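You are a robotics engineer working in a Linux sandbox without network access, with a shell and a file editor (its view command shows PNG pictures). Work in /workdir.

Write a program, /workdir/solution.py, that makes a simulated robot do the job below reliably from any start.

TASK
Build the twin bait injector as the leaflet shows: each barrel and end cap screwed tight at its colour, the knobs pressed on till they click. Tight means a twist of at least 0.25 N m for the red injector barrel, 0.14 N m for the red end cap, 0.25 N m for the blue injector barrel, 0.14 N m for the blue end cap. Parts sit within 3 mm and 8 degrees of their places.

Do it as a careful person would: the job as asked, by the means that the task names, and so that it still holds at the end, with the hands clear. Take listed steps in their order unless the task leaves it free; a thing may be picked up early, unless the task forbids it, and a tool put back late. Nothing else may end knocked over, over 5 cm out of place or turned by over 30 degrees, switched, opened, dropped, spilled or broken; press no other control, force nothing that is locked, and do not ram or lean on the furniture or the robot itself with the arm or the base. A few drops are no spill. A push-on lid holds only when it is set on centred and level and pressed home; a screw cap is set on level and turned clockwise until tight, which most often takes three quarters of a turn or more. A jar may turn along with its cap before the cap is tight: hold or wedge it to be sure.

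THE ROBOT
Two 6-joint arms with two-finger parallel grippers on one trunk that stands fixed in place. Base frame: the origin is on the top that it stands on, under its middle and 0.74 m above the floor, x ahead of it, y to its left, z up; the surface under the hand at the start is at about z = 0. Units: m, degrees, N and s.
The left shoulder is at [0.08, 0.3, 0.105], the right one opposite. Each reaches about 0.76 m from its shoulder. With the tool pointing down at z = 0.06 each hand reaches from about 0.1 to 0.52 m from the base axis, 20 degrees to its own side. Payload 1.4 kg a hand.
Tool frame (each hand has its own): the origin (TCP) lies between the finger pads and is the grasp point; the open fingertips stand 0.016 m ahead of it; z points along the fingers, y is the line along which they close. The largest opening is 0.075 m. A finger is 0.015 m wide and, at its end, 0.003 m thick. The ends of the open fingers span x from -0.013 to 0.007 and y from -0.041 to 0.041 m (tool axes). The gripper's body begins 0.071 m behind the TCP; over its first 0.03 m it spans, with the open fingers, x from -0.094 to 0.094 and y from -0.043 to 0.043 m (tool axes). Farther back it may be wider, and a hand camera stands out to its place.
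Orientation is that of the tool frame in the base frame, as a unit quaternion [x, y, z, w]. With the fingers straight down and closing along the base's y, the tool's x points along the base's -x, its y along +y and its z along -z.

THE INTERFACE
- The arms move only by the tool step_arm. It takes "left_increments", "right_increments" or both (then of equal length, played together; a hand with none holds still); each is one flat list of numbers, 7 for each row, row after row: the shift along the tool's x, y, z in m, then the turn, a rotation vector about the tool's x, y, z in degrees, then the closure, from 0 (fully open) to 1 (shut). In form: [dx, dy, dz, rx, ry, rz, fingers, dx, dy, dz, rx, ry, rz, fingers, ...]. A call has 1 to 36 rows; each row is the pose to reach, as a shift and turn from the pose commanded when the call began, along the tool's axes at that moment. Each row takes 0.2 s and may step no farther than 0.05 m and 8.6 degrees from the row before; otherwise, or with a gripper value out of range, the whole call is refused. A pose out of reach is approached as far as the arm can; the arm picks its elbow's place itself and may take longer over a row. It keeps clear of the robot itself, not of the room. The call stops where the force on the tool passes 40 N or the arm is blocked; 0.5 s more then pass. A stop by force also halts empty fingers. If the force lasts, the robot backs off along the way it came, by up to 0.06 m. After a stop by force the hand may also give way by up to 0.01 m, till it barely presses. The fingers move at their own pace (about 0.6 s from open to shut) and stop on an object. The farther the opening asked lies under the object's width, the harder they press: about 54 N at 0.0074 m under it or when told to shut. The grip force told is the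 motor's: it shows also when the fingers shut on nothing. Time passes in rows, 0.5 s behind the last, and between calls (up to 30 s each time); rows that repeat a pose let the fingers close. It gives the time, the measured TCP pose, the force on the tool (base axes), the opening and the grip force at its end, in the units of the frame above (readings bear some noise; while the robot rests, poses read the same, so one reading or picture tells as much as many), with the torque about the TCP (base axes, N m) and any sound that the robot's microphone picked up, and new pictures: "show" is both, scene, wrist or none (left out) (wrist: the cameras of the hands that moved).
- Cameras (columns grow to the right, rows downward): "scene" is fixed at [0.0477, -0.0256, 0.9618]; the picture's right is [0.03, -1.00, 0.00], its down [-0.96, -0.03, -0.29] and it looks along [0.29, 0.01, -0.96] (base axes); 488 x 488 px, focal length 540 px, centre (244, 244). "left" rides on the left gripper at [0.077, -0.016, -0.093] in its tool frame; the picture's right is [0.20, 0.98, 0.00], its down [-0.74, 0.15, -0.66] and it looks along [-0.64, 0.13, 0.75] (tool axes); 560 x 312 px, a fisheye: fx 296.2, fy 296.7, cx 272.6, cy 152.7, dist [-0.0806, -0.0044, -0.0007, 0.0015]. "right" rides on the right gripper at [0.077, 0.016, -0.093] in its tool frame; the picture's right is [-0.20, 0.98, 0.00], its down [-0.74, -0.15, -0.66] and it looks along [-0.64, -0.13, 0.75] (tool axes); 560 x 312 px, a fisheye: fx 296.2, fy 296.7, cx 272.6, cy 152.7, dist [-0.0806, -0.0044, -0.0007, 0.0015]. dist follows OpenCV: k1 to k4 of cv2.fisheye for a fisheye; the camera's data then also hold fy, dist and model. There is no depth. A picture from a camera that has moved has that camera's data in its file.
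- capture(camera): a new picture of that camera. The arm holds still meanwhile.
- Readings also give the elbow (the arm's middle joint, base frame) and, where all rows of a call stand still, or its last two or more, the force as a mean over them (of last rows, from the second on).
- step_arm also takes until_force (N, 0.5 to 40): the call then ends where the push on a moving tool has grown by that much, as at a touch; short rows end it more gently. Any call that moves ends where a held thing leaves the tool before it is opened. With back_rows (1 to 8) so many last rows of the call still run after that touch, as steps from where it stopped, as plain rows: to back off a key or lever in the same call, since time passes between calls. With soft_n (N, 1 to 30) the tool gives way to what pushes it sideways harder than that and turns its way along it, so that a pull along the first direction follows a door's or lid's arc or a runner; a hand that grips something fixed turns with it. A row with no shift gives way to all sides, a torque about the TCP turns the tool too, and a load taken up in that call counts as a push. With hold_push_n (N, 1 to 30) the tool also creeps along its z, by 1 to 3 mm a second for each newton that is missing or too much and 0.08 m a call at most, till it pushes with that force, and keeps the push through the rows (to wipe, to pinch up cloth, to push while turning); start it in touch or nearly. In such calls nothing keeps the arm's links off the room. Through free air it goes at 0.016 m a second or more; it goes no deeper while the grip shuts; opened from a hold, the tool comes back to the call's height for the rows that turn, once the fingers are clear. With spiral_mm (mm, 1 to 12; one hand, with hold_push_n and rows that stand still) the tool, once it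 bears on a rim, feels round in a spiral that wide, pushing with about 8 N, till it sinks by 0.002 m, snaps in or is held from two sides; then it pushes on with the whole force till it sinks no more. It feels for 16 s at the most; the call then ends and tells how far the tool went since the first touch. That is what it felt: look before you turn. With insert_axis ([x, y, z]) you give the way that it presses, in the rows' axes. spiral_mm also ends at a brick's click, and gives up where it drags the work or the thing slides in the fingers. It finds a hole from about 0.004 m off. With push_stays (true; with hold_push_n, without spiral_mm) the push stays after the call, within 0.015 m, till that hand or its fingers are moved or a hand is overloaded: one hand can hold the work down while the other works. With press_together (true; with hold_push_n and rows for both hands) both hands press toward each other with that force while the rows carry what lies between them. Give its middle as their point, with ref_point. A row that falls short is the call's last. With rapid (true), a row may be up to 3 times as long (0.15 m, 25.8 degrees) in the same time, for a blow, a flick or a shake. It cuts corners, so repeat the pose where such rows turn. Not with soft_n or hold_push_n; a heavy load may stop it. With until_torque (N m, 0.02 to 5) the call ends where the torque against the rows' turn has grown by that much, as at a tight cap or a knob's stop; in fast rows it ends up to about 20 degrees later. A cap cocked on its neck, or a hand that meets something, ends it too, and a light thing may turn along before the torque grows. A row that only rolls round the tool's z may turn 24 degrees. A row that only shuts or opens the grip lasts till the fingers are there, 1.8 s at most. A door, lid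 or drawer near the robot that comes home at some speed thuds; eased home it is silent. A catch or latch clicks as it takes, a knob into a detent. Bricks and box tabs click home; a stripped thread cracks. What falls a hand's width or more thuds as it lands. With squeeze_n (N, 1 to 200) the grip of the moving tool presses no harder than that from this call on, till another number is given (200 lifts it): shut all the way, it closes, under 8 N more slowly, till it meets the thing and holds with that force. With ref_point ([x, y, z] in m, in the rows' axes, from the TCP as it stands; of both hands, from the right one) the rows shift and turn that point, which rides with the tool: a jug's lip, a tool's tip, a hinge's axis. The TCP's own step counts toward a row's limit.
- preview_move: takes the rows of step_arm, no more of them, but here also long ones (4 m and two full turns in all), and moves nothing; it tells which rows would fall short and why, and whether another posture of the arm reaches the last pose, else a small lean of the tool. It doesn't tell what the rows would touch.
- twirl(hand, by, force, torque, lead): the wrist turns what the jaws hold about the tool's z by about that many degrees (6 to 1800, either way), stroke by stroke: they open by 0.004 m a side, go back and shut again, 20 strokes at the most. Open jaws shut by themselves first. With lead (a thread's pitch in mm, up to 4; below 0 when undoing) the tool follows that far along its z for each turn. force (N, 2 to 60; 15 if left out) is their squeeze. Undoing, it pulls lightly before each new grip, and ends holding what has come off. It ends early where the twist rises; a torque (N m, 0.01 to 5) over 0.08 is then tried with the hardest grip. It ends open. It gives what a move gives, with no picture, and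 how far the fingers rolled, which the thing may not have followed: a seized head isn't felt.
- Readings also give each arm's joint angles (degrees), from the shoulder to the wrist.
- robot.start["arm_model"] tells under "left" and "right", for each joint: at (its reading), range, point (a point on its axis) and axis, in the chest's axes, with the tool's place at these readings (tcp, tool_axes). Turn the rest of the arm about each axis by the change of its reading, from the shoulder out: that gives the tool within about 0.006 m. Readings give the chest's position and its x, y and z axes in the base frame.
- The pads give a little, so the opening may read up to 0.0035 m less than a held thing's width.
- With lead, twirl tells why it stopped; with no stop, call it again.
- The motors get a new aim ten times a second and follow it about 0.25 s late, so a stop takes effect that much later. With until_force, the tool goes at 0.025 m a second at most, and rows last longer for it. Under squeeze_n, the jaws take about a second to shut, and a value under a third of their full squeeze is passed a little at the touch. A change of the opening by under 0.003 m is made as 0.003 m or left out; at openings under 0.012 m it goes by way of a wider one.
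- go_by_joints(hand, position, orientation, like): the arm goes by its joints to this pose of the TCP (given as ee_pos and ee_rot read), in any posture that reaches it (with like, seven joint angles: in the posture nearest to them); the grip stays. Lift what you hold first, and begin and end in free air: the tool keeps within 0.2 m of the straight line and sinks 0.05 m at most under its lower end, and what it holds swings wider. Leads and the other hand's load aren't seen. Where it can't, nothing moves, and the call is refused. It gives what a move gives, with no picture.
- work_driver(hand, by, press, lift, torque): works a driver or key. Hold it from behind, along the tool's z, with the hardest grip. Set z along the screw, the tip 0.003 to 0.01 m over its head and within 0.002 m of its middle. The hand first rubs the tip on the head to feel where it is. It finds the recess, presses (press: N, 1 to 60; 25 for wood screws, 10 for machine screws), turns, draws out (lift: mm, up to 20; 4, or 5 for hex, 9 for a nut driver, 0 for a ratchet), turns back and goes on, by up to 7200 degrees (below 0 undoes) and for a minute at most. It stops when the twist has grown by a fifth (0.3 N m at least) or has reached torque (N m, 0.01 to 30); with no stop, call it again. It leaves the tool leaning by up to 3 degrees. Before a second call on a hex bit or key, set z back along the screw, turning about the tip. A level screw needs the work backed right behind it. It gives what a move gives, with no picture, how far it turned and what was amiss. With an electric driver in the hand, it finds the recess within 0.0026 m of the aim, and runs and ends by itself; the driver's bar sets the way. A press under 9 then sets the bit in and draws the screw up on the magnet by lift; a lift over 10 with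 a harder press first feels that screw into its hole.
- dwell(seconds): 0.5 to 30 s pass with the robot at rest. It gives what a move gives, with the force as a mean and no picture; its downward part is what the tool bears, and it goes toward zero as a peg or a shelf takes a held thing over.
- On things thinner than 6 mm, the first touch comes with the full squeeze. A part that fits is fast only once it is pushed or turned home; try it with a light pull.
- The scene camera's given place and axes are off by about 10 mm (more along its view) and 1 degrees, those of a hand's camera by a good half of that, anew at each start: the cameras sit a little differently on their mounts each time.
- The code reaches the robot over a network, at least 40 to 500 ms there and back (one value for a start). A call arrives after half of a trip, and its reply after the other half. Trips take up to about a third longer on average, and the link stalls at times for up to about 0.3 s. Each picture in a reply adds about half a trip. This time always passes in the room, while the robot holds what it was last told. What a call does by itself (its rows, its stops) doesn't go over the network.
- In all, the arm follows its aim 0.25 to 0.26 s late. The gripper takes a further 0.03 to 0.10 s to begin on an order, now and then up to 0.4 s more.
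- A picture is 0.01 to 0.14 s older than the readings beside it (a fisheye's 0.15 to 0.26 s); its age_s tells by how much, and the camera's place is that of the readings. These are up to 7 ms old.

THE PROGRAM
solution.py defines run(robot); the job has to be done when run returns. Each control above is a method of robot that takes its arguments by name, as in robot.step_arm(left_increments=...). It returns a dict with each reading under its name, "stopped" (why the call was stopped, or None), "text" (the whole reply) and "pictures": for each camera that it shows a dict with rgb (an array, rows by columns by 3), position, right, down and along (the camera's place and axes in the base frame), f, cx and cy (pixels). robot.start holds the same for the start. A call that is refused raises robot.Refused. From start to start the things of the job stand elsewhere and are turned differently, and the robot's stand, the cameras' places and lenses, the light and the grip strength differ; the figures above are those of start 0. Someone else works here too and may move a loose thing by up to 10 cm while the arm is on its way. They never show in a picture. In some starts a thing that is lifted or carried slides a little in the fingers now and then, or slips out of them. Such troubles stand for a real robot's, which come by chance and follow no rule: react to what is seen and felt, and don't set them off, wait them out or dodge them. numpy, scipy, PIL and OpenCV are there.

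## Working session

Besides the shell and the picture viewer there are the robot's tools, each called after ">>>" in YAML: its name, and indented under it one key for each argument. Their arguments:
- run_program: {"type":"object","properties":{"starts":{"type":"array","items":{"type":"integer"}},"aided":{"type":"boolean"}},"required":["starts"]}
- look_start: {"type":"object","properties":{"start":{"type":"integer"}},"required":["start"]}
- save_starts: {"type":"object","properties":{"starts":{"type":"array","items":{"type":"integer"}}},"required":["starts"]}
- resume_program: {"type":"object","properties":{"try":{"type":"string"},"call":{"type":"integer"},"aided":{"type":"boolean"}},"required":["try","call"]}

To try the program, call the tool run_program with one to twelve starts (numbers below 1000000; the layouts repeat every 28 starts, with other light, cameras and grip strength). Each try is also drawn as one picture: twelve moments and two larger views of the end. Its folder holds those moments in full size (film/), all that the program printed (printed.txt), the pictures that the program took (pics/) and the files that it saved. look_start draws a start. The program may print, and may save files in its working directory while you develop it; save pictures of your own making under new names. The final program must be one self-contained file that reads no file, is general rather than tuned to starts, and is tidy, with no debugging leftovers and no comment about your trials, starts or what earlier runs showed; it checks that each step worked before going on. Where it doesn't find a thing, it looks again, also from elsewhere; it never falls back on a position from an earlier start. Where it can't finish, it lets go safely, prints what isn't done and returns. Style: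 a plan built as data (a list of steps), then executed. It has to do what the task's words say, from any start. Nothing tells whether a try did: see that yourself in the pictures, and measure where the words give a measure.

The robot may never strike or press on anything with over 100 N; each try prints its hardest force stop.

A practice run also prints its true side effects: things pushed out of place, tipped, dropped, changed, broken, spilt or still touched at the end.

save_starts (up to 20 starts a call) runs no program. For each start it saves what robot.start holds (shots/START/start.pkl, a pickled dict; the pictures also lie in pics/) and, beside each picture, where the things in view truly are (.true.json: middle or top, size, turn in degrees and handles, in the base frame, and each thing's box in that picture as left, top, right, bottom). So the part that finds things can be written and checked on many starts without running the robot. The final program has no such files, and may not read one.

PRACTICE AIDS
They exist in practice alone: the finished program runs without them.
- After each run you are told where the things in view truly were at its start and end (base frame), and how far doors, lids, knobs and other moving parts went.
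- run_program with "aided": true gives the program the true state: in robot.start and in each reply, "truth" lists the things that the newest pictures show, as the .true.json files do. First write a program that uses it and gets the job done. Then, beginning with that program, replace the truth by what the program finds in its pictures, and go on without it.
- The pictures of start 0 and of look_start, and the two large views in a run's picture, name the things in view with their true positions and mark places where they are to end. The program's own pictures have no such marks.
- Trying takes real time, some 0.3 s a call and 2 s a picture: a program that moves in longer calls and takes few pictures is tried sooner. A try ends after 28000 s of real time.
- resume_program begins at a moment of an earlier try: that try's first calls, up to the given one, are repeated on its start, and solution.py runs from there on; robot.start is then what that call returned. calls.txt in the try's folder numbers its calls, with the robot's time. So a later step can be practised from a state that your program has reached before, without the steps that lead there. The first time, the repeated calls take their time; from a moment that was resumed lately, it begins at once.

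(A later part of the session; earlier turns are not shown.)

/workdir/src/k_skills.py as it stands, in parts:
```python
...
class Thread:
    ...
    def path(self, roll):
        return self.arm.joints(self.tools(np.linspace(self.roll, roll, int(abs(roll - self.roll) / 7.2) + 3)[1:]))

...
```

```bash
cd /workdir; wc -l src/*; cat src/i_bench.py
```

```text
   203 src/a_geo.py
   195 src/b_shapes.py
   232 src/c_vision.py
   192 src/d_calib.py
   130 src/e_find.py
    63 src/f_room.py
   291 src/g_arm.py
   208 src/h_parts.py
   356 src/i_bench.py
   261 src/j_grips.py
   122 src/k_skills.py
   489 src/l_builder.py
    72 src/m_plan.py
  2814 total


# ---------------------------------------------------------------- what is known of the bench

PARK = np.array([20, 0, 85, 60, 0, 0.0])
SURVEY = np.array([[33, 5, 88, 70, -35, 110], [30, -25, 110, 85, -35, 110], [15, -10, 100, 70, -35, 110],
                   [-8, 5, 88, 85, -20, 45], [-22, 5, 88, 85, -20, 45], [-30, -10, 100, 85, 0, 0],
                   [-30, 5, 88, 85, 35, -110], [-10, 5, 88, 85, 35, -110], [5, -18, 105, 85, 35, -110],
                   [10, -10, 100, 85, 0, 0]], float)
HIGH_SURVEY = np.array([[0, 5, 90, 80, 40, -80], [-8, 5, 88, 85, 45, -90], [-15, -25, 115, 85, 40, -110],
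                        [-45, -30, 115, 80, 30, -110], [-25, -25, 98, 70, 0, 0], [-10, -15, 110, 55, -40, 90],
                        [10, -30, 115, 80, -30, 110], [10, -15, 110, 75, -40, 100], [20, 0, 95, 75, -50, 60]], float)
LEANS = [(0, 0)] + [(lean, way) for lean in (20, 40, 60) for way in range(0, 360, 30)]
VIEW_TURNS = np.array([rz(way) @ ry(lean) @ rz(roll) @ DOWN for lean, way in LEANS for roll in range(0, 360, 20)])


def mirrored(q, side):
    return q * [side, 1, 1, 1, side, side]


def clear_of_fingers(points):
    """Whether points in a hand camera's frame are in its picture, above or beside the open fingers."""
    across, down = np.degrees(np.moveaxis(np.arcsin(unit(points)[..., :2]), -1, 0))
    return (points[..., 2] > 0) & (np.abs(across) < 45) & (-25 < down) & (down < np.where(np.abs(across) > 24, 16, -8))


class Bench:
    """The arms, and what their cameras have shown of the things on the table."""

    def __init__(self, robot):
        self.calibration = Calibration()
        self.arms = {name: Arm(robot, name, self.calibration) for name in SIDES}
        self.arms["left"].mate, self.arms["right"].mate = self.arms["right"], self.arms["left"]
        self.parts = parts_list()
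        self.fixed, self.clutter = [(MAST, np.eye(4))], np.zeros(EXTENT, np.float32)
        self.overview, self.sweeps, self.surveyed = [], 0, False
        self.random, self.setbacks = np.random.default_rng(0), 0

    def whim(self, count):
        """Random merits that grow with the setbacks in a step, so that a new try goes another way."""
        return 0.6 * min(self.setbacks, 3) * self.random.normal(size=count)

    @property
    def block(self):
        return self.calibration.landmark("block")

    def seat(self, part):
        return self.block @ part.seat

    def place_fitted(self):
        for part in self.parts.values():
            if part.fitted is not None:
                part.pose = self.block @ part.fitted

    def loose(self, *but):
        return [(part.kind.shape, part.pose) for part in self.parts.values() if part.pose is not None and part not in but]

    def things(self, *but):
        landmarks = [(LANDMARKS[name], self.calibration.landmark(name)) for name in sorted(self.calibration.known)
                     if name not in but]
        return self.fixed + landmarks + self.loose(*but)

    def obstacles(self, *but, beside=None):
        things = self.things(*but, *(arm.held for arm in self.arms.values()))
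        return Obstacles(things + (beside.keep_out() if beside else []), self.clutter)

    def ground(self):
        """What loose parts can rest on."""
        slabs = [(SLAB, self.calibration.landmark(f"{name} board")) for name in SIDES]
        fitted = [(part.kind.shape, part.pose) for part in self.parts.values() if part.fitted is not None]
        return Obstacles(slabs + [(BLOCK, self.block)] + fitted, 0 * self.clutter, widened=False)

    def wake(self):
        """Raises the hands and learns how each camera sits, from the fingers seen against the wall."""
        for arm in self.arms.values():
            arm.follow(arm.paced([arm.q, arm.q - [0, 10, 0, 0, 0, 0], np.array([arm.q[0], *PARK[1:]])]), rest=0)
            arm.aim, arm.tracked = mirrored(PARK, arm.side), False
            arm.retrack()
            for swing in (0, -12, 5, -25):
                arm.follow(arm.paced([arm.q, mirrored(PARK + [swing, 0, 0, 0, 0, 0], arm.side)]))
                if self.calibration.fit_fingers(arm.picture()) > 0.6:
                    break

    def sweep(self, arm):
        """Pictures of one side of the table; later sweeps keep higher, and differ from one another."""
        shots, building = [], any(part.handled for part in self.parts.values())
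        postures = HIGH_SURVEY if building or self.sweeps % 4 > 1 else SURVEY
        swing = (0, 4, -4)[self.sweeps // 2 % 3]
        self.sweeps += 1
        for q in mirrored(postures + [swing, 0, 0, 0, 0, 0], arm.side):
            arm.follow(arm.paced([arm.q, q]))
            shots.append(arm.picture())
        arm.follow(arm.paced([arm.q, mirrored(PARK, arm.side)]), rest=0)
        if arm.gains is None:
            casts = [cast for cast in map(table_cast, (shot.raw for shot in shots)) if cast is not None]
            arm.gains = np.median(casts, 0) if casts else np.ones(3)
        for shot in shots:
            shot.gains = arm.gains
            shot.settle(*self.calibration.place(shot, self.calibration.state))
        return shots

    def find_landmarks(self, names, shots):
        """Finds these landmarks anew; a place whose edges do not fit is passed over for the next best.

        A board without its ring looks the same when turned round, so a known one is sought about its last heading.
        """
        calibration, others = self.calibration, self.fixed + self.loose()
        for shot in shots:
            shot.ignore()
        allowed = {name: Obstacles(self.fixed, 0 * self.clutter).height(GRID, 16) == 0 for name in names}
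        yaws = {name: calibration.pose_of(name)[2] + np.arange(-60, 61, 6) if self.surveyed else range(0, 360, 6)
                for name in names}
        state, covariance, known = calibration.state, calibration.covariance, set(calibration.known)
        for _ in range(4):
            calibration.state, calibration.covariance = state.copy(), covariance.copy()
            for name in names:
                found = (seek_block(shots, allowed[name]) if name == "block"
                         else seek_board(shots, allowed[name], SIDES[name.split()[0]], yaws[name]))
                calibration.set_landmark(name, *found[1:], (12, 12, 5))
            calibration.update(shots, others)
            doubtful = [name for name in names if sum(shot.shares.get(name, 0) > 0.6 for shot in shots) < 2]
            if not doubtful:
                return
            for name in doubtful:
                allowed[name] &= norm(GRID - calibration.landmark(name)[:2, 3]) > 30
        calibration.state, calibration.covariance, calibration.known = state, covariance, known
        calibration.update(shots, others)
        raise Failure(f"the {doubtful[0]} was not found")

    def survey(self):
        """Looks over the whole table for the first time."""
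        self.calibration.known.clear()
        shots = self.overview = [shot for arm in self.arms.values() for shot in self.sweep(arm)]
        self.find_landmarks(["left board", "right board"], shots)
        self.fixed = [(MAST, np.eye(4)), (LEAFLET, seek_leaflet(shots))]
        self.find_landmarks(["block"], shots)
        self.take_stock(shots)
        for kind in ("insert", "knob"):
            left, right = (self.parts[f"{kind} at {colour}"] for colour in ("red", "blue"))
            if (0 if left.pose is None else left.pose[1, 3]) < (0 if right.pose is None else right.pose[1, 3]):
                left.pose, right.pose = right.pose, left.pose
        self.surveyed = True

    def resurvey(self):
        """Looks over the table again and finds anew whatever is not where it was."""
        self.overview = []
        for arm in self.arms.values():
            self.park(arm)
        shots = self.overview = [shot for arm in self.arms.values() for shot in self.sweep(arm)]
        self.calibration.update(shots, self.loose())
        if sum(shot.shows("block") for shot in shots) < 2:
            self.find_landmarks(["block"], shots)
        self.place_fitted()
        for name in ("left board", "right board"):
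            if sum(shot.shares.get(name, 0) > 0.8 for shot in shots) < 2:
                with suppress(Failure):
                    self.find_landmarks([name], shots)
        self.take_stock(shots)

    def home(self, part):
        """The pose of a part in its holder on a board."""
        return self.calibration.landmark(f"{part.side} board") @ part.home

    def on_peg(self, ring):
        """Whether a ring still sits on a peg; that peg's board is then brought in line with it."""
        for owner in (part for part in self.parts.values() if part.kind is ring.kind):
            board, off = f"{owner.side} board", ring.pose[:3, 3] - self.home(owner)[:3, 3]
            if norm(off[:2]) < 22 and abs(off[2]) < 4.5 and angle_between(ring.pose[:3, 2], UP) < 8:
                if norm(off[:2]) > 2.5:
                    self.calibration.set_landmark(board, *self.calibration.pose_of(board) + [*off[:2], 0], (2, 2, 1))
                ring.pose = shift(*ring.pose[:2, 3], owner.home[2, 3])
                return True
        return False

    def take_stock(self, shots):
        """Finds the loose parts, where they were, in their holders or anywhere, and then what else is in the way."""
        missing = [part for part in self.parts.values() if part.fitted is None and not self.confirm(part, shots)]
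        for part in missing:
            part.pose = None if part.home is None or part.handled else self.home(part)
        missing = [part for part in missing if not self.confirm(part, shots)]
        for part in missing:
            part.pose = None
        for part in missing:
            self.seek(part, shots)
        for shot in shots:
            shot.ignore()
        self.clutter = seek_clutter(shots, self.things())

    def lookalikes(self, part):
        """What else has the part's colour, and the leaflet, which has them all."""
        family = {"black": "dark", "grey": "pale"}
        things = self.things(part) + [(mark, self.block) for mark in BLOCK_MARKS]
        things += [(shape, self.calibration.landmark(f"{name} board")) for name, shape in SOCKETS.items()]
        wanted = family.get(part.kind.shape.colour, part.kind.shape.colour)
        return self.fixed + [(shape, pose) for shape, pose in things if family.get(shape.colour, shape.colour) == wanted]

    def confirm(self, part, shots, sigma=(2, 2, 1, 1, 1, 2), reaches=(3, 3, 2, 1.5)):
        """Whether the shots show the part about where it is thought to be; its pose is refined if so."""
        if part.pose is None:
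            return False
        for shot in shots:
            shot.ignore()
        shots = shots_of(part.centre, shots, 5) if len(shots) > 1 else shots
        pose, share = fit_pose(part.kind.shape, part.pose, shots, self.things(part), sigma, reaches)
        part.score = share
        if share > 0.4:
            part.pose = pose
        return share > 0.4

    def seek(self, part, shots, least=0.25):
        """Searches the shots for a part, less eagerly where a close look has missed it; true if it is found."""
        walls = Obstacles([], self.clutter, widened=False)
        for shot in shots:
            shot.ignore(self.lookalikes(part))
            shot.mask = shot.mask * (walls.height(shot.footprints()) < 200)
        trust = ramp(norm(np.abs(GRID) - [60, 300]), 680, 560) * ((GRID[..., 0] > 90) & (walls.distances(200) > 40))
        for place in part.missed_at:
            trust[norm(GRID - place[:2]) < 22] *= 0.7
        score, pose = seek_part(part.kind, shots, self.things(part), self.ground(), trust)
        part.score = score
        log("  seek", part.name, score, None if pose is None else pose[:3, 3])
        part.pose = pose if score > least else None
        return part.pose is not None

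    def look(self, arm):
        shot = arm.picture()
        if arm.held:
            arm.held.pose = arm.tool @ arm.grip
        self.calibration.update([shot], self.loose() + arm.mate.hand())
        log("  look", {name: round(float(share), 2) for name, share in shot.shares.items()}, self.calibration.state[self.calibration.index["block"]])
        self.place_fitted()
        if arm.held:
            arm.held.pose = shot.tool @ arm.grip
        shot.ignore()
        return shot

    def arms_for(self, point):
        """The arms that may work at a point, the nearer one first."""
        return sorted((arm for arm in self.arms.values() if point[1] * arm.side > -170), key=lambda arm: -point[1] * arm.side)

    def park(self, arm):
        """Takes an arm to its resting place; with a wide berth of the other arm, if there is room for one."""
        goal = mirrored(PARK, arm.side)
        if np.abs(arm.aim - goal).max() > 3:
            try:
                arm.travel(goal, self.obstacles(beside=arm.mate), rest=0)
            except NoWay:
                arm.travel(goal, Obstacles(self.things(arm.held) + arm.mate.hand(), self.clutter), rest=0)

    def use(self, arm):
        """Gets the other arm out of this one's way."""
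        self.park(arm.mate)
        return arm

    def inspect(self, part):
        """Looks at a part from several sides until its pose is beyond doubt; gives the shots."""
        kind, shots, place = part.kind, [], part.centre
        arm = self.use(self.arms_for(place)[0])
        for slant in (50, 50, 20, 55, 40):
            try:
                shots.append(self.view(arm, place, 120 + kind.shape.radius, shots, [part], slant))
            except NoWay:
                break
            shots[-1].ignore(self.lookalikes(part))
            if len(shots) > 1:
                fits = identify(kind, place, shots[-4:], self.things(part), self.ground(), [part.pose])
                merit, pose = fits[0]
                rival = max([other for other, odd in fits if angle_between(odd[:3, 2], pose[:3, 2]) > 25], default=0)
                log("inspect", part.name, len(shots), merit, rival, pose[:3, 3], angle_between(pose[:3, 2], UP), heading(pose[:3, 2]))
                if merit > 0.62 - 0.03 * len(shots) and merit - rival > 0.21 - 0.035 * len(shots):
                    part.pose = kind.levelled(pose)
                    return shots
                if merit < 0.25:
                    break
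                place = apply(pose, kind.shape.centre)
        part.pose = None
        return shots

    def round_the_block(self):
        """Pictures of the block from several sides with each hand."""
        shots = []
        for arm in self.arms.values():
            own = []
            for slant in (50, 55, 35):
                with suppress(NoWay):
                    own.append(self.view(self.use(arm), apply(self.block, BLOCK.centre), 170, own, ["block"], slant))
            if not any(shot.shows("block") for shot in own):
                raise Failure("the block is not where it was")
            shots += own
        return shots

    def locate(self, part):
        """Makes sure of where a part lies, and searches for it if it is not where it was.

        One that was lost at the block is sought from close by there too.
        """
        shots, at_block = [], part.brought
        for _ in range(6):
            if part.pose is None and not (shots and self.seek(part, shots, 0.17 if shots is self.overview else 0.42)):
                if at_block:
                    shots, at_block = self.round_the_block(), False
                    self.seek(part, shots, 0.3)
                else:
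                    self.resurvey()
                    shots = self.overview
            if part.pose is None:
                continue
            place, close = part.centre, self.inspect(part)
            if part.pose is not None:
                under = np.kron(norm(GRID - part.centre[:2]) < part.kind.shape.radius + 12, np.ones((CELL, CELL), bool))
                self.clutter[under & (self.clutter < 200)] = 0
                part.missed_at = []
                return
            part.missed_at.append(place)
            shots = shots or close
        raise Failure(f"the {part.name} was not found")

    def view(self, arm, point, distance, earlier=(), but=(), slant=40, heights=(0,)):
        """Takes a picture of a point from about this distance, and from another side than earlier shots.

        What is at the given heights over the point is kept in the picture too, as far as can be.
        """
        mount, obstacles = self.calibration.mount(arm.name), self.obstacles(beside=arm.mate)
        choices = np.meshgrid(np.arange(len(VIEW_TURNS)), (0, -25, 25), (1, 1.2, 1.5, 1.9))
        turns, aside, farther = (grid.ravel() for grid in choices)
        rays = apply(twist(np.outer(aside, [0, 0, 0, *mount[:3, 1]])), unit([0, 0, 60] - mount[:3, 3]))
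        tools = VIEW_TURNS[turns]
        sights = -np.einsum("nij,nj->ni", tools[:, :3, :3], rays)
        eyes = point + sights * distance * farther[:, None]
        tools[:, :3, 3] = eyes - apply(tools, mount[:3, 3])
        q = arm.joints(tools)
        merit = (-distance * farther / 30 - np.abs(q - arm.q).max(1) / 60 - np.abs(aside) / 30
                 - np.abs(angle_between(sights, UP) - slant) / 12 + self.whim(len(q)) / 2)
        merit += 5 * clear_of_fingers(apply(inv(tools @ mount), point + np.outer(heights, UP))).mean(1)
        merit -= 4 * leaning_back(weight_torques(arm.side, q))
        if earlier:
            merit += np.min([np.minimum(angle_between(sights, shot.camera[:3, 3] - point), 65) for shot in earlier], 0) / 10
        if arm.mate.held:
            merit -= 6 * np.abs(sights @ arm.mate.tool[:3, 1]) ** 2
        order = np.flatnonzero(joint_room(q) > 4)
        order = order[np.argsort(-merit[order])]
        spots = point + 6 * np.vstack([np.eye(3), -np.eye(3)[:2]])
        screens = [(shape, inv(pose)) for shape, pose in self.things(*but) + arm.mate.hand()]
        any_opening = np.vstack([arm.cloud(), hand_cloud(arm.side, OPEN), FINGER_SKIN])

        def hidden(k):
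            return max(shape.hides(apply(back, spots), apply(back, eyes[k]), start=0.06).sum() for shape, back in screens)

        for most in (1, 3):
            roomy = (k for batch in np.array_split(order, len(order) // 40 + 1)
                     for k in batch[arm.room(q[batch], any_opening, obstacles, 12) >= 11])
            for k in islice((k for k in roomy if hidden(k) <= most), 6):
                with suppress(NoWay):
                    arm.travel(q[k], obstacles)
                    return self.look(arm)
        raise NoWay("no free view was found")
```

```bash
cd /workdir; python3 - <<'E'
import cv2,glob,numpy as np,re
fs=sorted(glob.glob('runs/076_start174/pics/*.png'),key=lambda f:int(re.findall(r'/(\d+)_',f)[0]))
print(fs[-8:])
ims=[cv2.imread(f) for f in fs[-6:] if 'scene' not in f]
ims+=[ims[0]*0]*(-len(ims)%2)
cv2.imwrite('v/a.png',np.vstack([np.hstack(ims[i:i+2]) for i in range(0,len(ims),2)]))
E
cat src/h_parts.py
```

```text
['runs/076_start174/pics/539_left.png', 'runs/076_start174/pics/699_left.png', 'runs/076_start174/pics/134_right.png', 'runs/076_start174/pics/203_left.png', 'runs/076_start174/pics/194_right.png', 'runs/076_start174/pics/631_left.png', 'runs/076_start174/pics/604_right.png', 'runs/076_start174/pics/501_left.png']


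# ---------------------------------------------------------------- the parts


class Kind:
    """What parts of one sort share: their shape, their tilt when lying, and how far their colour can be trusted."""

    def __init__(self, name, shape, lying=None, round=True, symmetric=False, matt=1.0):
        self.name, self.shape, self.round, self.symmetric, self.matt = name, shape, round, symmetric, matt
        self.rests = np.array([0, 180] + ([lying] if lying else []))
        self.skin = skin(shape.solids, 4.0)
        self.height = shape.corners[:, 2].max()
        core = thinned((shape.points - 0.9 * shape.outward)[norm(shape.one - shape.two) > 0], shape.radius / (3 if round else 7))
        self.core = core[shape.distance(core) > -2]
        self.rim = thinned(shape.corners, 5.0)

    def flipped(self, pose):
        return pose @ shift(z=self.height) @ rx(180)

    def tidy(self, pose):
        """The same pose with a round part's y axis level, and a symmetric part's top up."""
        if self.symmetric and pose[2, 2] < 0:
            pose = self.flipped(pose)
        if self.round:
            pose = shift(*pose[:3, 3]) @ rz(heading(pose[:3, 2])) @ ry(angle_between(pose[:3, 2], UP))
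        return pose

    def levelled(self, pose):
        """The pose made exactly upright or upside down, if it nearly is."""
        if abs(pose[2, 2]) < 0.997:
            return pose
        return about(apply(pose, self.shape.centre), turning(pose[:3, 2], np.sign(pose[2, 2]) * UP)) @ pose

    def motion(self, before, after):
        """The least motion that takes the part from one pose to another that it looks the same in."""
        spin = turning(before[:3, 2], after[:3, 2]) if self.round else after @ inv(before)
        middles = [apply(pose, self.shape.centre) for pose in (before, after)]
        return frame(spin[:3, :3], middles[1]) @ shift(*-middles[0])


KINDS = {
    "insert": Kind("insert", INSERT, 68), "ring": Kind("ring", RING, symmetric=True), "rod": Kind("rod", ROD, 94, matt=0.4),
    "knob": Kind("knob", KNOB, 90), "brace": Kind("brace", BRACE, round=False, symmetric=True),
    "link": Kind("link", LINK, 90, round=False, symmetric=True, matt=0.4),
    **{f"{colour} barrel": Kind("barrel", barrel_shape(colour), 94) for colour in ("red", "blue")},
    **{f"{colour} cap": Kind("cap", cap_shape(colour)) for colour in ("red", "blue")}}


def shots_of(point, shots, most):
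    """The shots that show a point best."""
    showing = [shot for shot in shots if sample(shot.mask, shot.pixels(point)[None])[0] > 0.5]
    return sorted(showing, key=lambda shot: norm(shot.camera[:3, 3] - point))[:most]


def coverage(kind, poses, shots):
    """How much of the part, at each of the poses, falls on its colour; what is hidden counts half."""
    points, total = apply(poses, kind.core).astype(np.float32), 0.0
    for shot in shots:
        uv = shot.pixels(points)
        total = total + np.mean(sample(shot.mask, uv) * (sample(shot.layer(kind.shape.colour), uv) - 0.5), -1)
    return 0.5 + total / len(shots)


def spill(kind, pose, shots):
    """How much of the rim just outside the part has its colour too."""
    coloured = area = 0.0
    for shot in shots:
        inside = shot.silhouette([(kind.shape, pose)])
        rim = (cv2.dilate(inside, np.ones((9, 9))) - cv2.dilate(inside, np.ones((3, 3)))) * (shot.mask > 0)
        coloured, area = coloured + np.sum(rim * shot.layer(kind.shape.colour)) / 255, area + rim.sum()
    return coloured / (area + 1)


def tint(shape, pose, shots, others):
    """How much a shape has its colour just inside those of its outlines that are in sight."""
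    likeness = [[]]
    for shot in shots:
        view = inv(shot.camera)
        chosen, outline = shot.visible_edges(shape, view @ pose, [(other, view @ place) for other, place in others])
        inner = (shape.points - 1.5 * shape.outward)[chosen[outline]]
        likeness.append(sample(shot.layer(shape.colour), shot.pixels(apply(pose, inner))))
    return np.concatenate(likeness).sum() / max(sum(map(len, likeness)), 1)


def hole_votes(kind, pose, shots, end, around):
    """Votes for a small hole in the top (end 1) or the bottom (end -1), and none in the other end."""
    for height, facing in ((0, -1), (kind.height, 1)):
        for shot in shots:
            if facing * pose[:3, 2] @ unit(shot.camera[:3, 3] - pose[:3, 3]) > 0.35:
                middle, face = (np.median(shot.colours(shot.pixels(apply(pose, circle(r, height)))), 0) for r in (1.2, around))
                yield end * facing * (2 * ramp(norm(middle - face) / (norm(face) + 1e-6), 0.15, 0.45) - 1)


def collar_votes(kind, pose, shots):
    """Votes for a barrel's collar being nearer to its bottom than to its top."""
    for shot in shots:
        across = unit(np.cross(UP, apply(inv(pose), shot.camera[:3, 3])))
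        for side in (17.9, -17.9):
            uv = shot.pixels(apply(pose, side * across + np.array([[31, 33, 35], [54, 52, 50]])[..., None] * UP))
            lower, upper = sample(shot.layer(kind.shape.colour), uv).mean(1)
            yield (lower - upper) * sample(shot.mask, uv).min()


def right_way_up(kind, pose, shots):
    """The evidence, from -1 to 1, that the part's ends are not the other way round."""
    if kind.name == "barrel":
        return np.clip(sum(collar_votes(kind, pose, shots)), -1, 1)
    holes = {"knob": (-1, 5.6), "cap": (1, 12)}
    return np.clip(sum(hole_votes(kind, pose, shots, *holes[kind.name])), -1, 1) if kind.name in holes else 0.0


def gap_below(kind, poses, ground):
    points = apply(poses, kind.rim)
    return np.min(points[..., 2] - ground.height(points), -1)


def guess_poses(kind, place, shots, ground):
    """Resting poses near a place in which the part covers its colour best, the likeliest first."""
    random, centre, size = np.random.default_rng(0), kind.shape.centre, kind.shape.radius
    if kind.round:
        turns = [ry(0), ry(180)] * 2 + [rz(yaw + tilt) @ ry(tilt) for yaw in range(0, 360, 60) for tilt in (50, 80, 100)]
    else:
        turns = [rz(yaw) @ rx(roll) for roll in (0, 0, 90) for yaw in range(0, 180, 20)]
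    poses = shift(*place) @ np.array(turns)
    poses[:, 2, 3] -= gap_below(kind, poses @ shift(*-centre), ground)
    for scale in np.geomspace(1, 0.08, 14):
        steps = random.normal(size=(len(poses), 9, 6)) * scale * [*[3 + size / 5] * 3, *[12 if kind.round else 4] * 2, 12]
        steps[:, 0], steps[:, 1:5, 3:], steps[:2, :, 3:] = 0, 0, 0
        tries = poses[:, None] @ twist(steps)
        tries[:, 3:7, 2, 3] -= gap_below(kind, tries[:, 3:7] @ shift(*-centre), ground)
        scores = coverage(kind, tries @ shift(*-centre), shots)
        scores -= 0.01 * np.maximum(np.abs(gap_below(kind, tries @ shift(*-centre), ground)) - 1.5, 0)
        poses, best = tries[np.arange(len(tries)), scores.argmax(1)], scores.max(1)
    return [(best[k], poses[k] @ shift(*-centre)) for k in np.argsort(-best)]


def identify(kind, place, shots, others, ground, known=()):
    """The poses that a part near a place may have, each with its merit, the best first."""
    guesses, starts, axis = guess_poses(kind, place, shots, ground), [], 2 if kind.round else 0
    for score, pose in sorted(guesses, key=lambda guess: abs(guess[1][2, 2]) < 0.9999):
        if score > guesses[0][0] - 0.06 and all(abs(pose[:3, axis] @ other[:3, axis]) < 0.92 for other in starts):
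            starts.append(pose)
    fits = [fit_pose(kind.shape, pose, shots, others, (3, 3, 3, 15, 15, 15), (5, 4, 3, 2, 1.5)) for pose in [*known, *starts]]
    if not kind.symmetric:
        fits += [fit_pose(kind.shape, kind.flipped(pose), shots, others, (3, 3, 3, 12, 12, 12), (4, 3, 2, 1.5))
                 for pose, _ in sorted(fits, key=lambda fit: -fit[1])[:5]]
    merits = [share * (1.05 - 0.55 * kind.matt) + kind.matt * (coverage(kind, pose, shots) - 0.5 - spill(kind, pose, shots) / 4)
              - 0.01 * max(abs(gap_below(kind, pose, ground)) - 2, 0) + 0.08 * right_way_up(kind, pose, shots)
              - 0.05 * ramp(np.abs(angle_between(pose[:3, 2], UP) - kind.rests).min(), 4, 12) for pose, share in fits]
    return [(merits[k], kind.tidy(fits[k][0])) for k in np.argsort(merits)[::-1]]


def seek_part(kind, shots, others, ground, trust):
    """The best fit of a part at the places that have most of its colour, weighed by the trust in each place."""
    blur = kind.shape.radius / 2.5 / CELL
    shade = trust * np.max([cv2.GaussianBlur(floor_map(shots, kind.shape.colour, z), (0, 0), blur) for z in (10, 22, 33)], 0)
    best, least = (0.0, None), max(0.3 * shade.max(), 0.05)
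    for _ in range(5):
        if shade.max() < least or best[0] > 0.6:
            break
        cell = np.unravel_index(shade.argmax(), shade.shape)
        place = np.append(GRID[cell], 18)
        shade[norm(GRID - place[:2]) < kind.shape.radius + 8] = 0
        showing = shots_of(place, shots, 4)
        if showing:
            merit, pose = identify(kind, place, showing, others, ground)[0]
            middle = np.argmin(norm(GRID - apply(pose, kind.shape.centre)[:2]))
            best = max(best, (merit * min(trust[cell], trust.flat[middle]), pose), key=lambda fit: fit[0])
    return best


class Part:
    """One part of the injector: where it lies, and its seat in the block's frame.

    Its guides are groups of parts that show where that seat is, the surest group first.
    It has been brought from when it is taken to its seat until it is set down on the table again.
    """

    def __init__(self, name, kind, side, seat, home=None, guides=()):
        self.name, self.kind, self.side, self.seat, self.home = name, KINDS[kind], side, seat, home
        self.guides = guides
        self.pose = self.fitted = None
        self.handled, self.brought, self.missed_at = False, False, []

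    @property
    def centre(self):
        return apply(self.pose, self.kind.shape.centre)


def parts_list():
    parts = []
    for colour, side in (("red", "left"), ("blue", "right")):
        x, inner = -BOSS_X * SIDES[side], 38 * SIDES[side]
        parts += [Part(f"{colour} barrel", f"{colour} barrel", side, shift(x, 0, 37.6)),
                  Part(f"{colour} cap", f"{colour} cap", side, shift(x, 0, 113.4),
                       guides=[[f"rod at {colour}"], [f"{colour} barrel"]]),
                  Part(f"ring at {colour}", "ring", side, shift(x, 0, BODY_TOP), shift(-inner, -35, 21)),
                  Part(f"rod at {colour}", "rod", side, shift(x, 0, 57.2), shift(inner, 88, BOARD_TOP), [[f"{colour} barrel"]])]
    parts += [Part("brace", "brace", "left", shift(z=79.8), shift(0, -92, 20), [["red barrel", "blue barrel"]]),
              Part("link", "link", "right", shift(z=149.2), shift(0, -92, 20),
                   [["rod at red", "rod at blue"], ["red cap", "blue cap"]])]
    for colour, side in (("red", "left"), ("blue", "right")):
        x = -BOSS_X * SIDES[side]
        parts += [Part(f"insert at {colour}", "insert", side, shift(x, 0, 37.8)),
                  Part(f"knob at {colour}", "knob", side, shift(x, 0, 157.2),
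                       guides=[[f"rod at {colour}"], [f"{colour} cap", "link"]])]
    return {part.name: part for part in parts}
```

View /workdir/v/a.png

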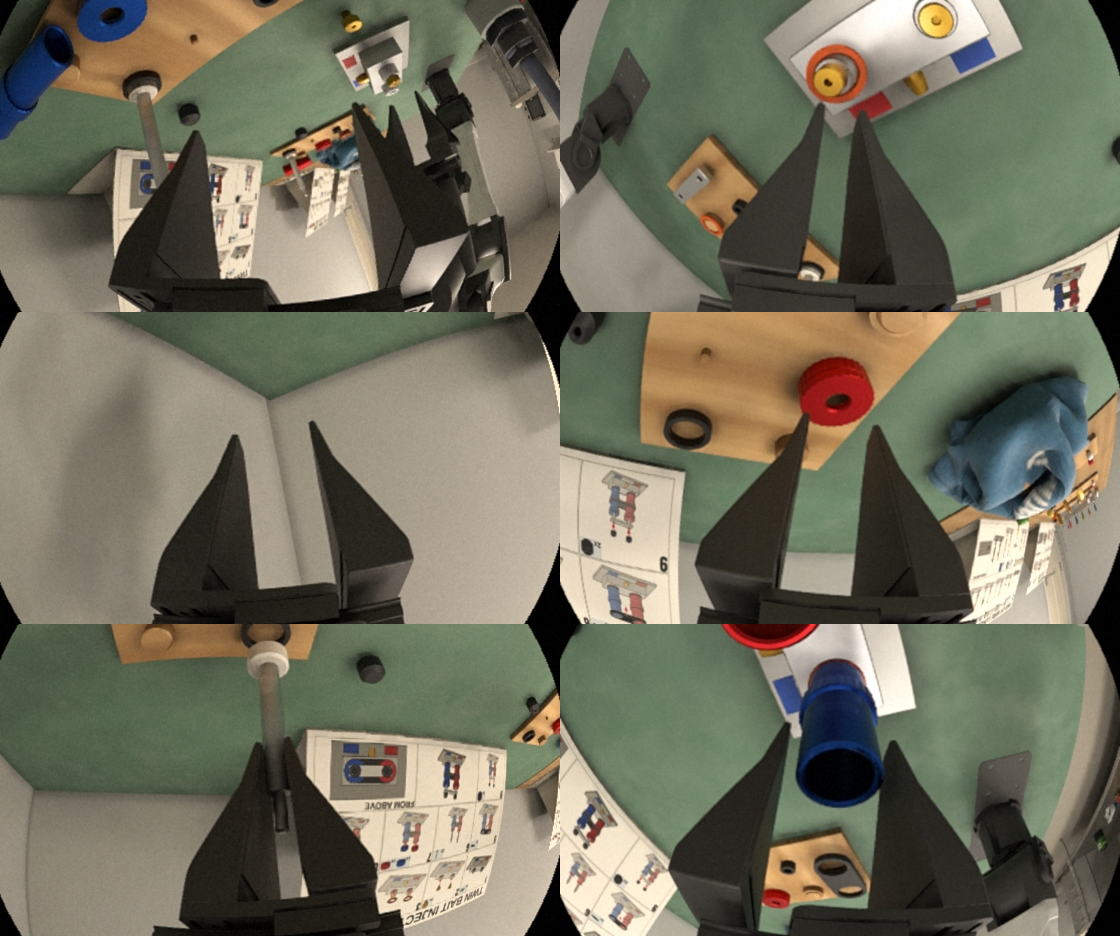

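```bash
cd /workdir; python3 - <<'E'
import cv2,glob,numpy as np,re,os
fs=sorted(glob.glob('runs/076_start174/pics/*.png'),key=lambda f:int(os.path.basename(f).split('_')[0]))
print(fs[-8:])
ims=[cv2.imread(f) for f in fs[-6:] if 'scene' not in f]
ims+=[ims[0]*0]*(-len(ims)%2)
cv2.imwrite('v/a.png',np.vstack([np.hstack(ims[i:i+2]) for i in range(0,len(ims),2)]))
E

```

```text
['runs/076_start174/pics/1051_right.png', 'runs/076_start174/pics/1057_right.png', 'runs/076_start174/pics/1060_right.png', 'runs/076_start174/pics/1061_left.png', 'runs/076_start174/pics/1064_right.png', 'runs/076_start174/pics/1065_left.png', 'runs/076_start174/pics/1078_right.png', 'runs/076_start174/pics/1079_left.png']
```

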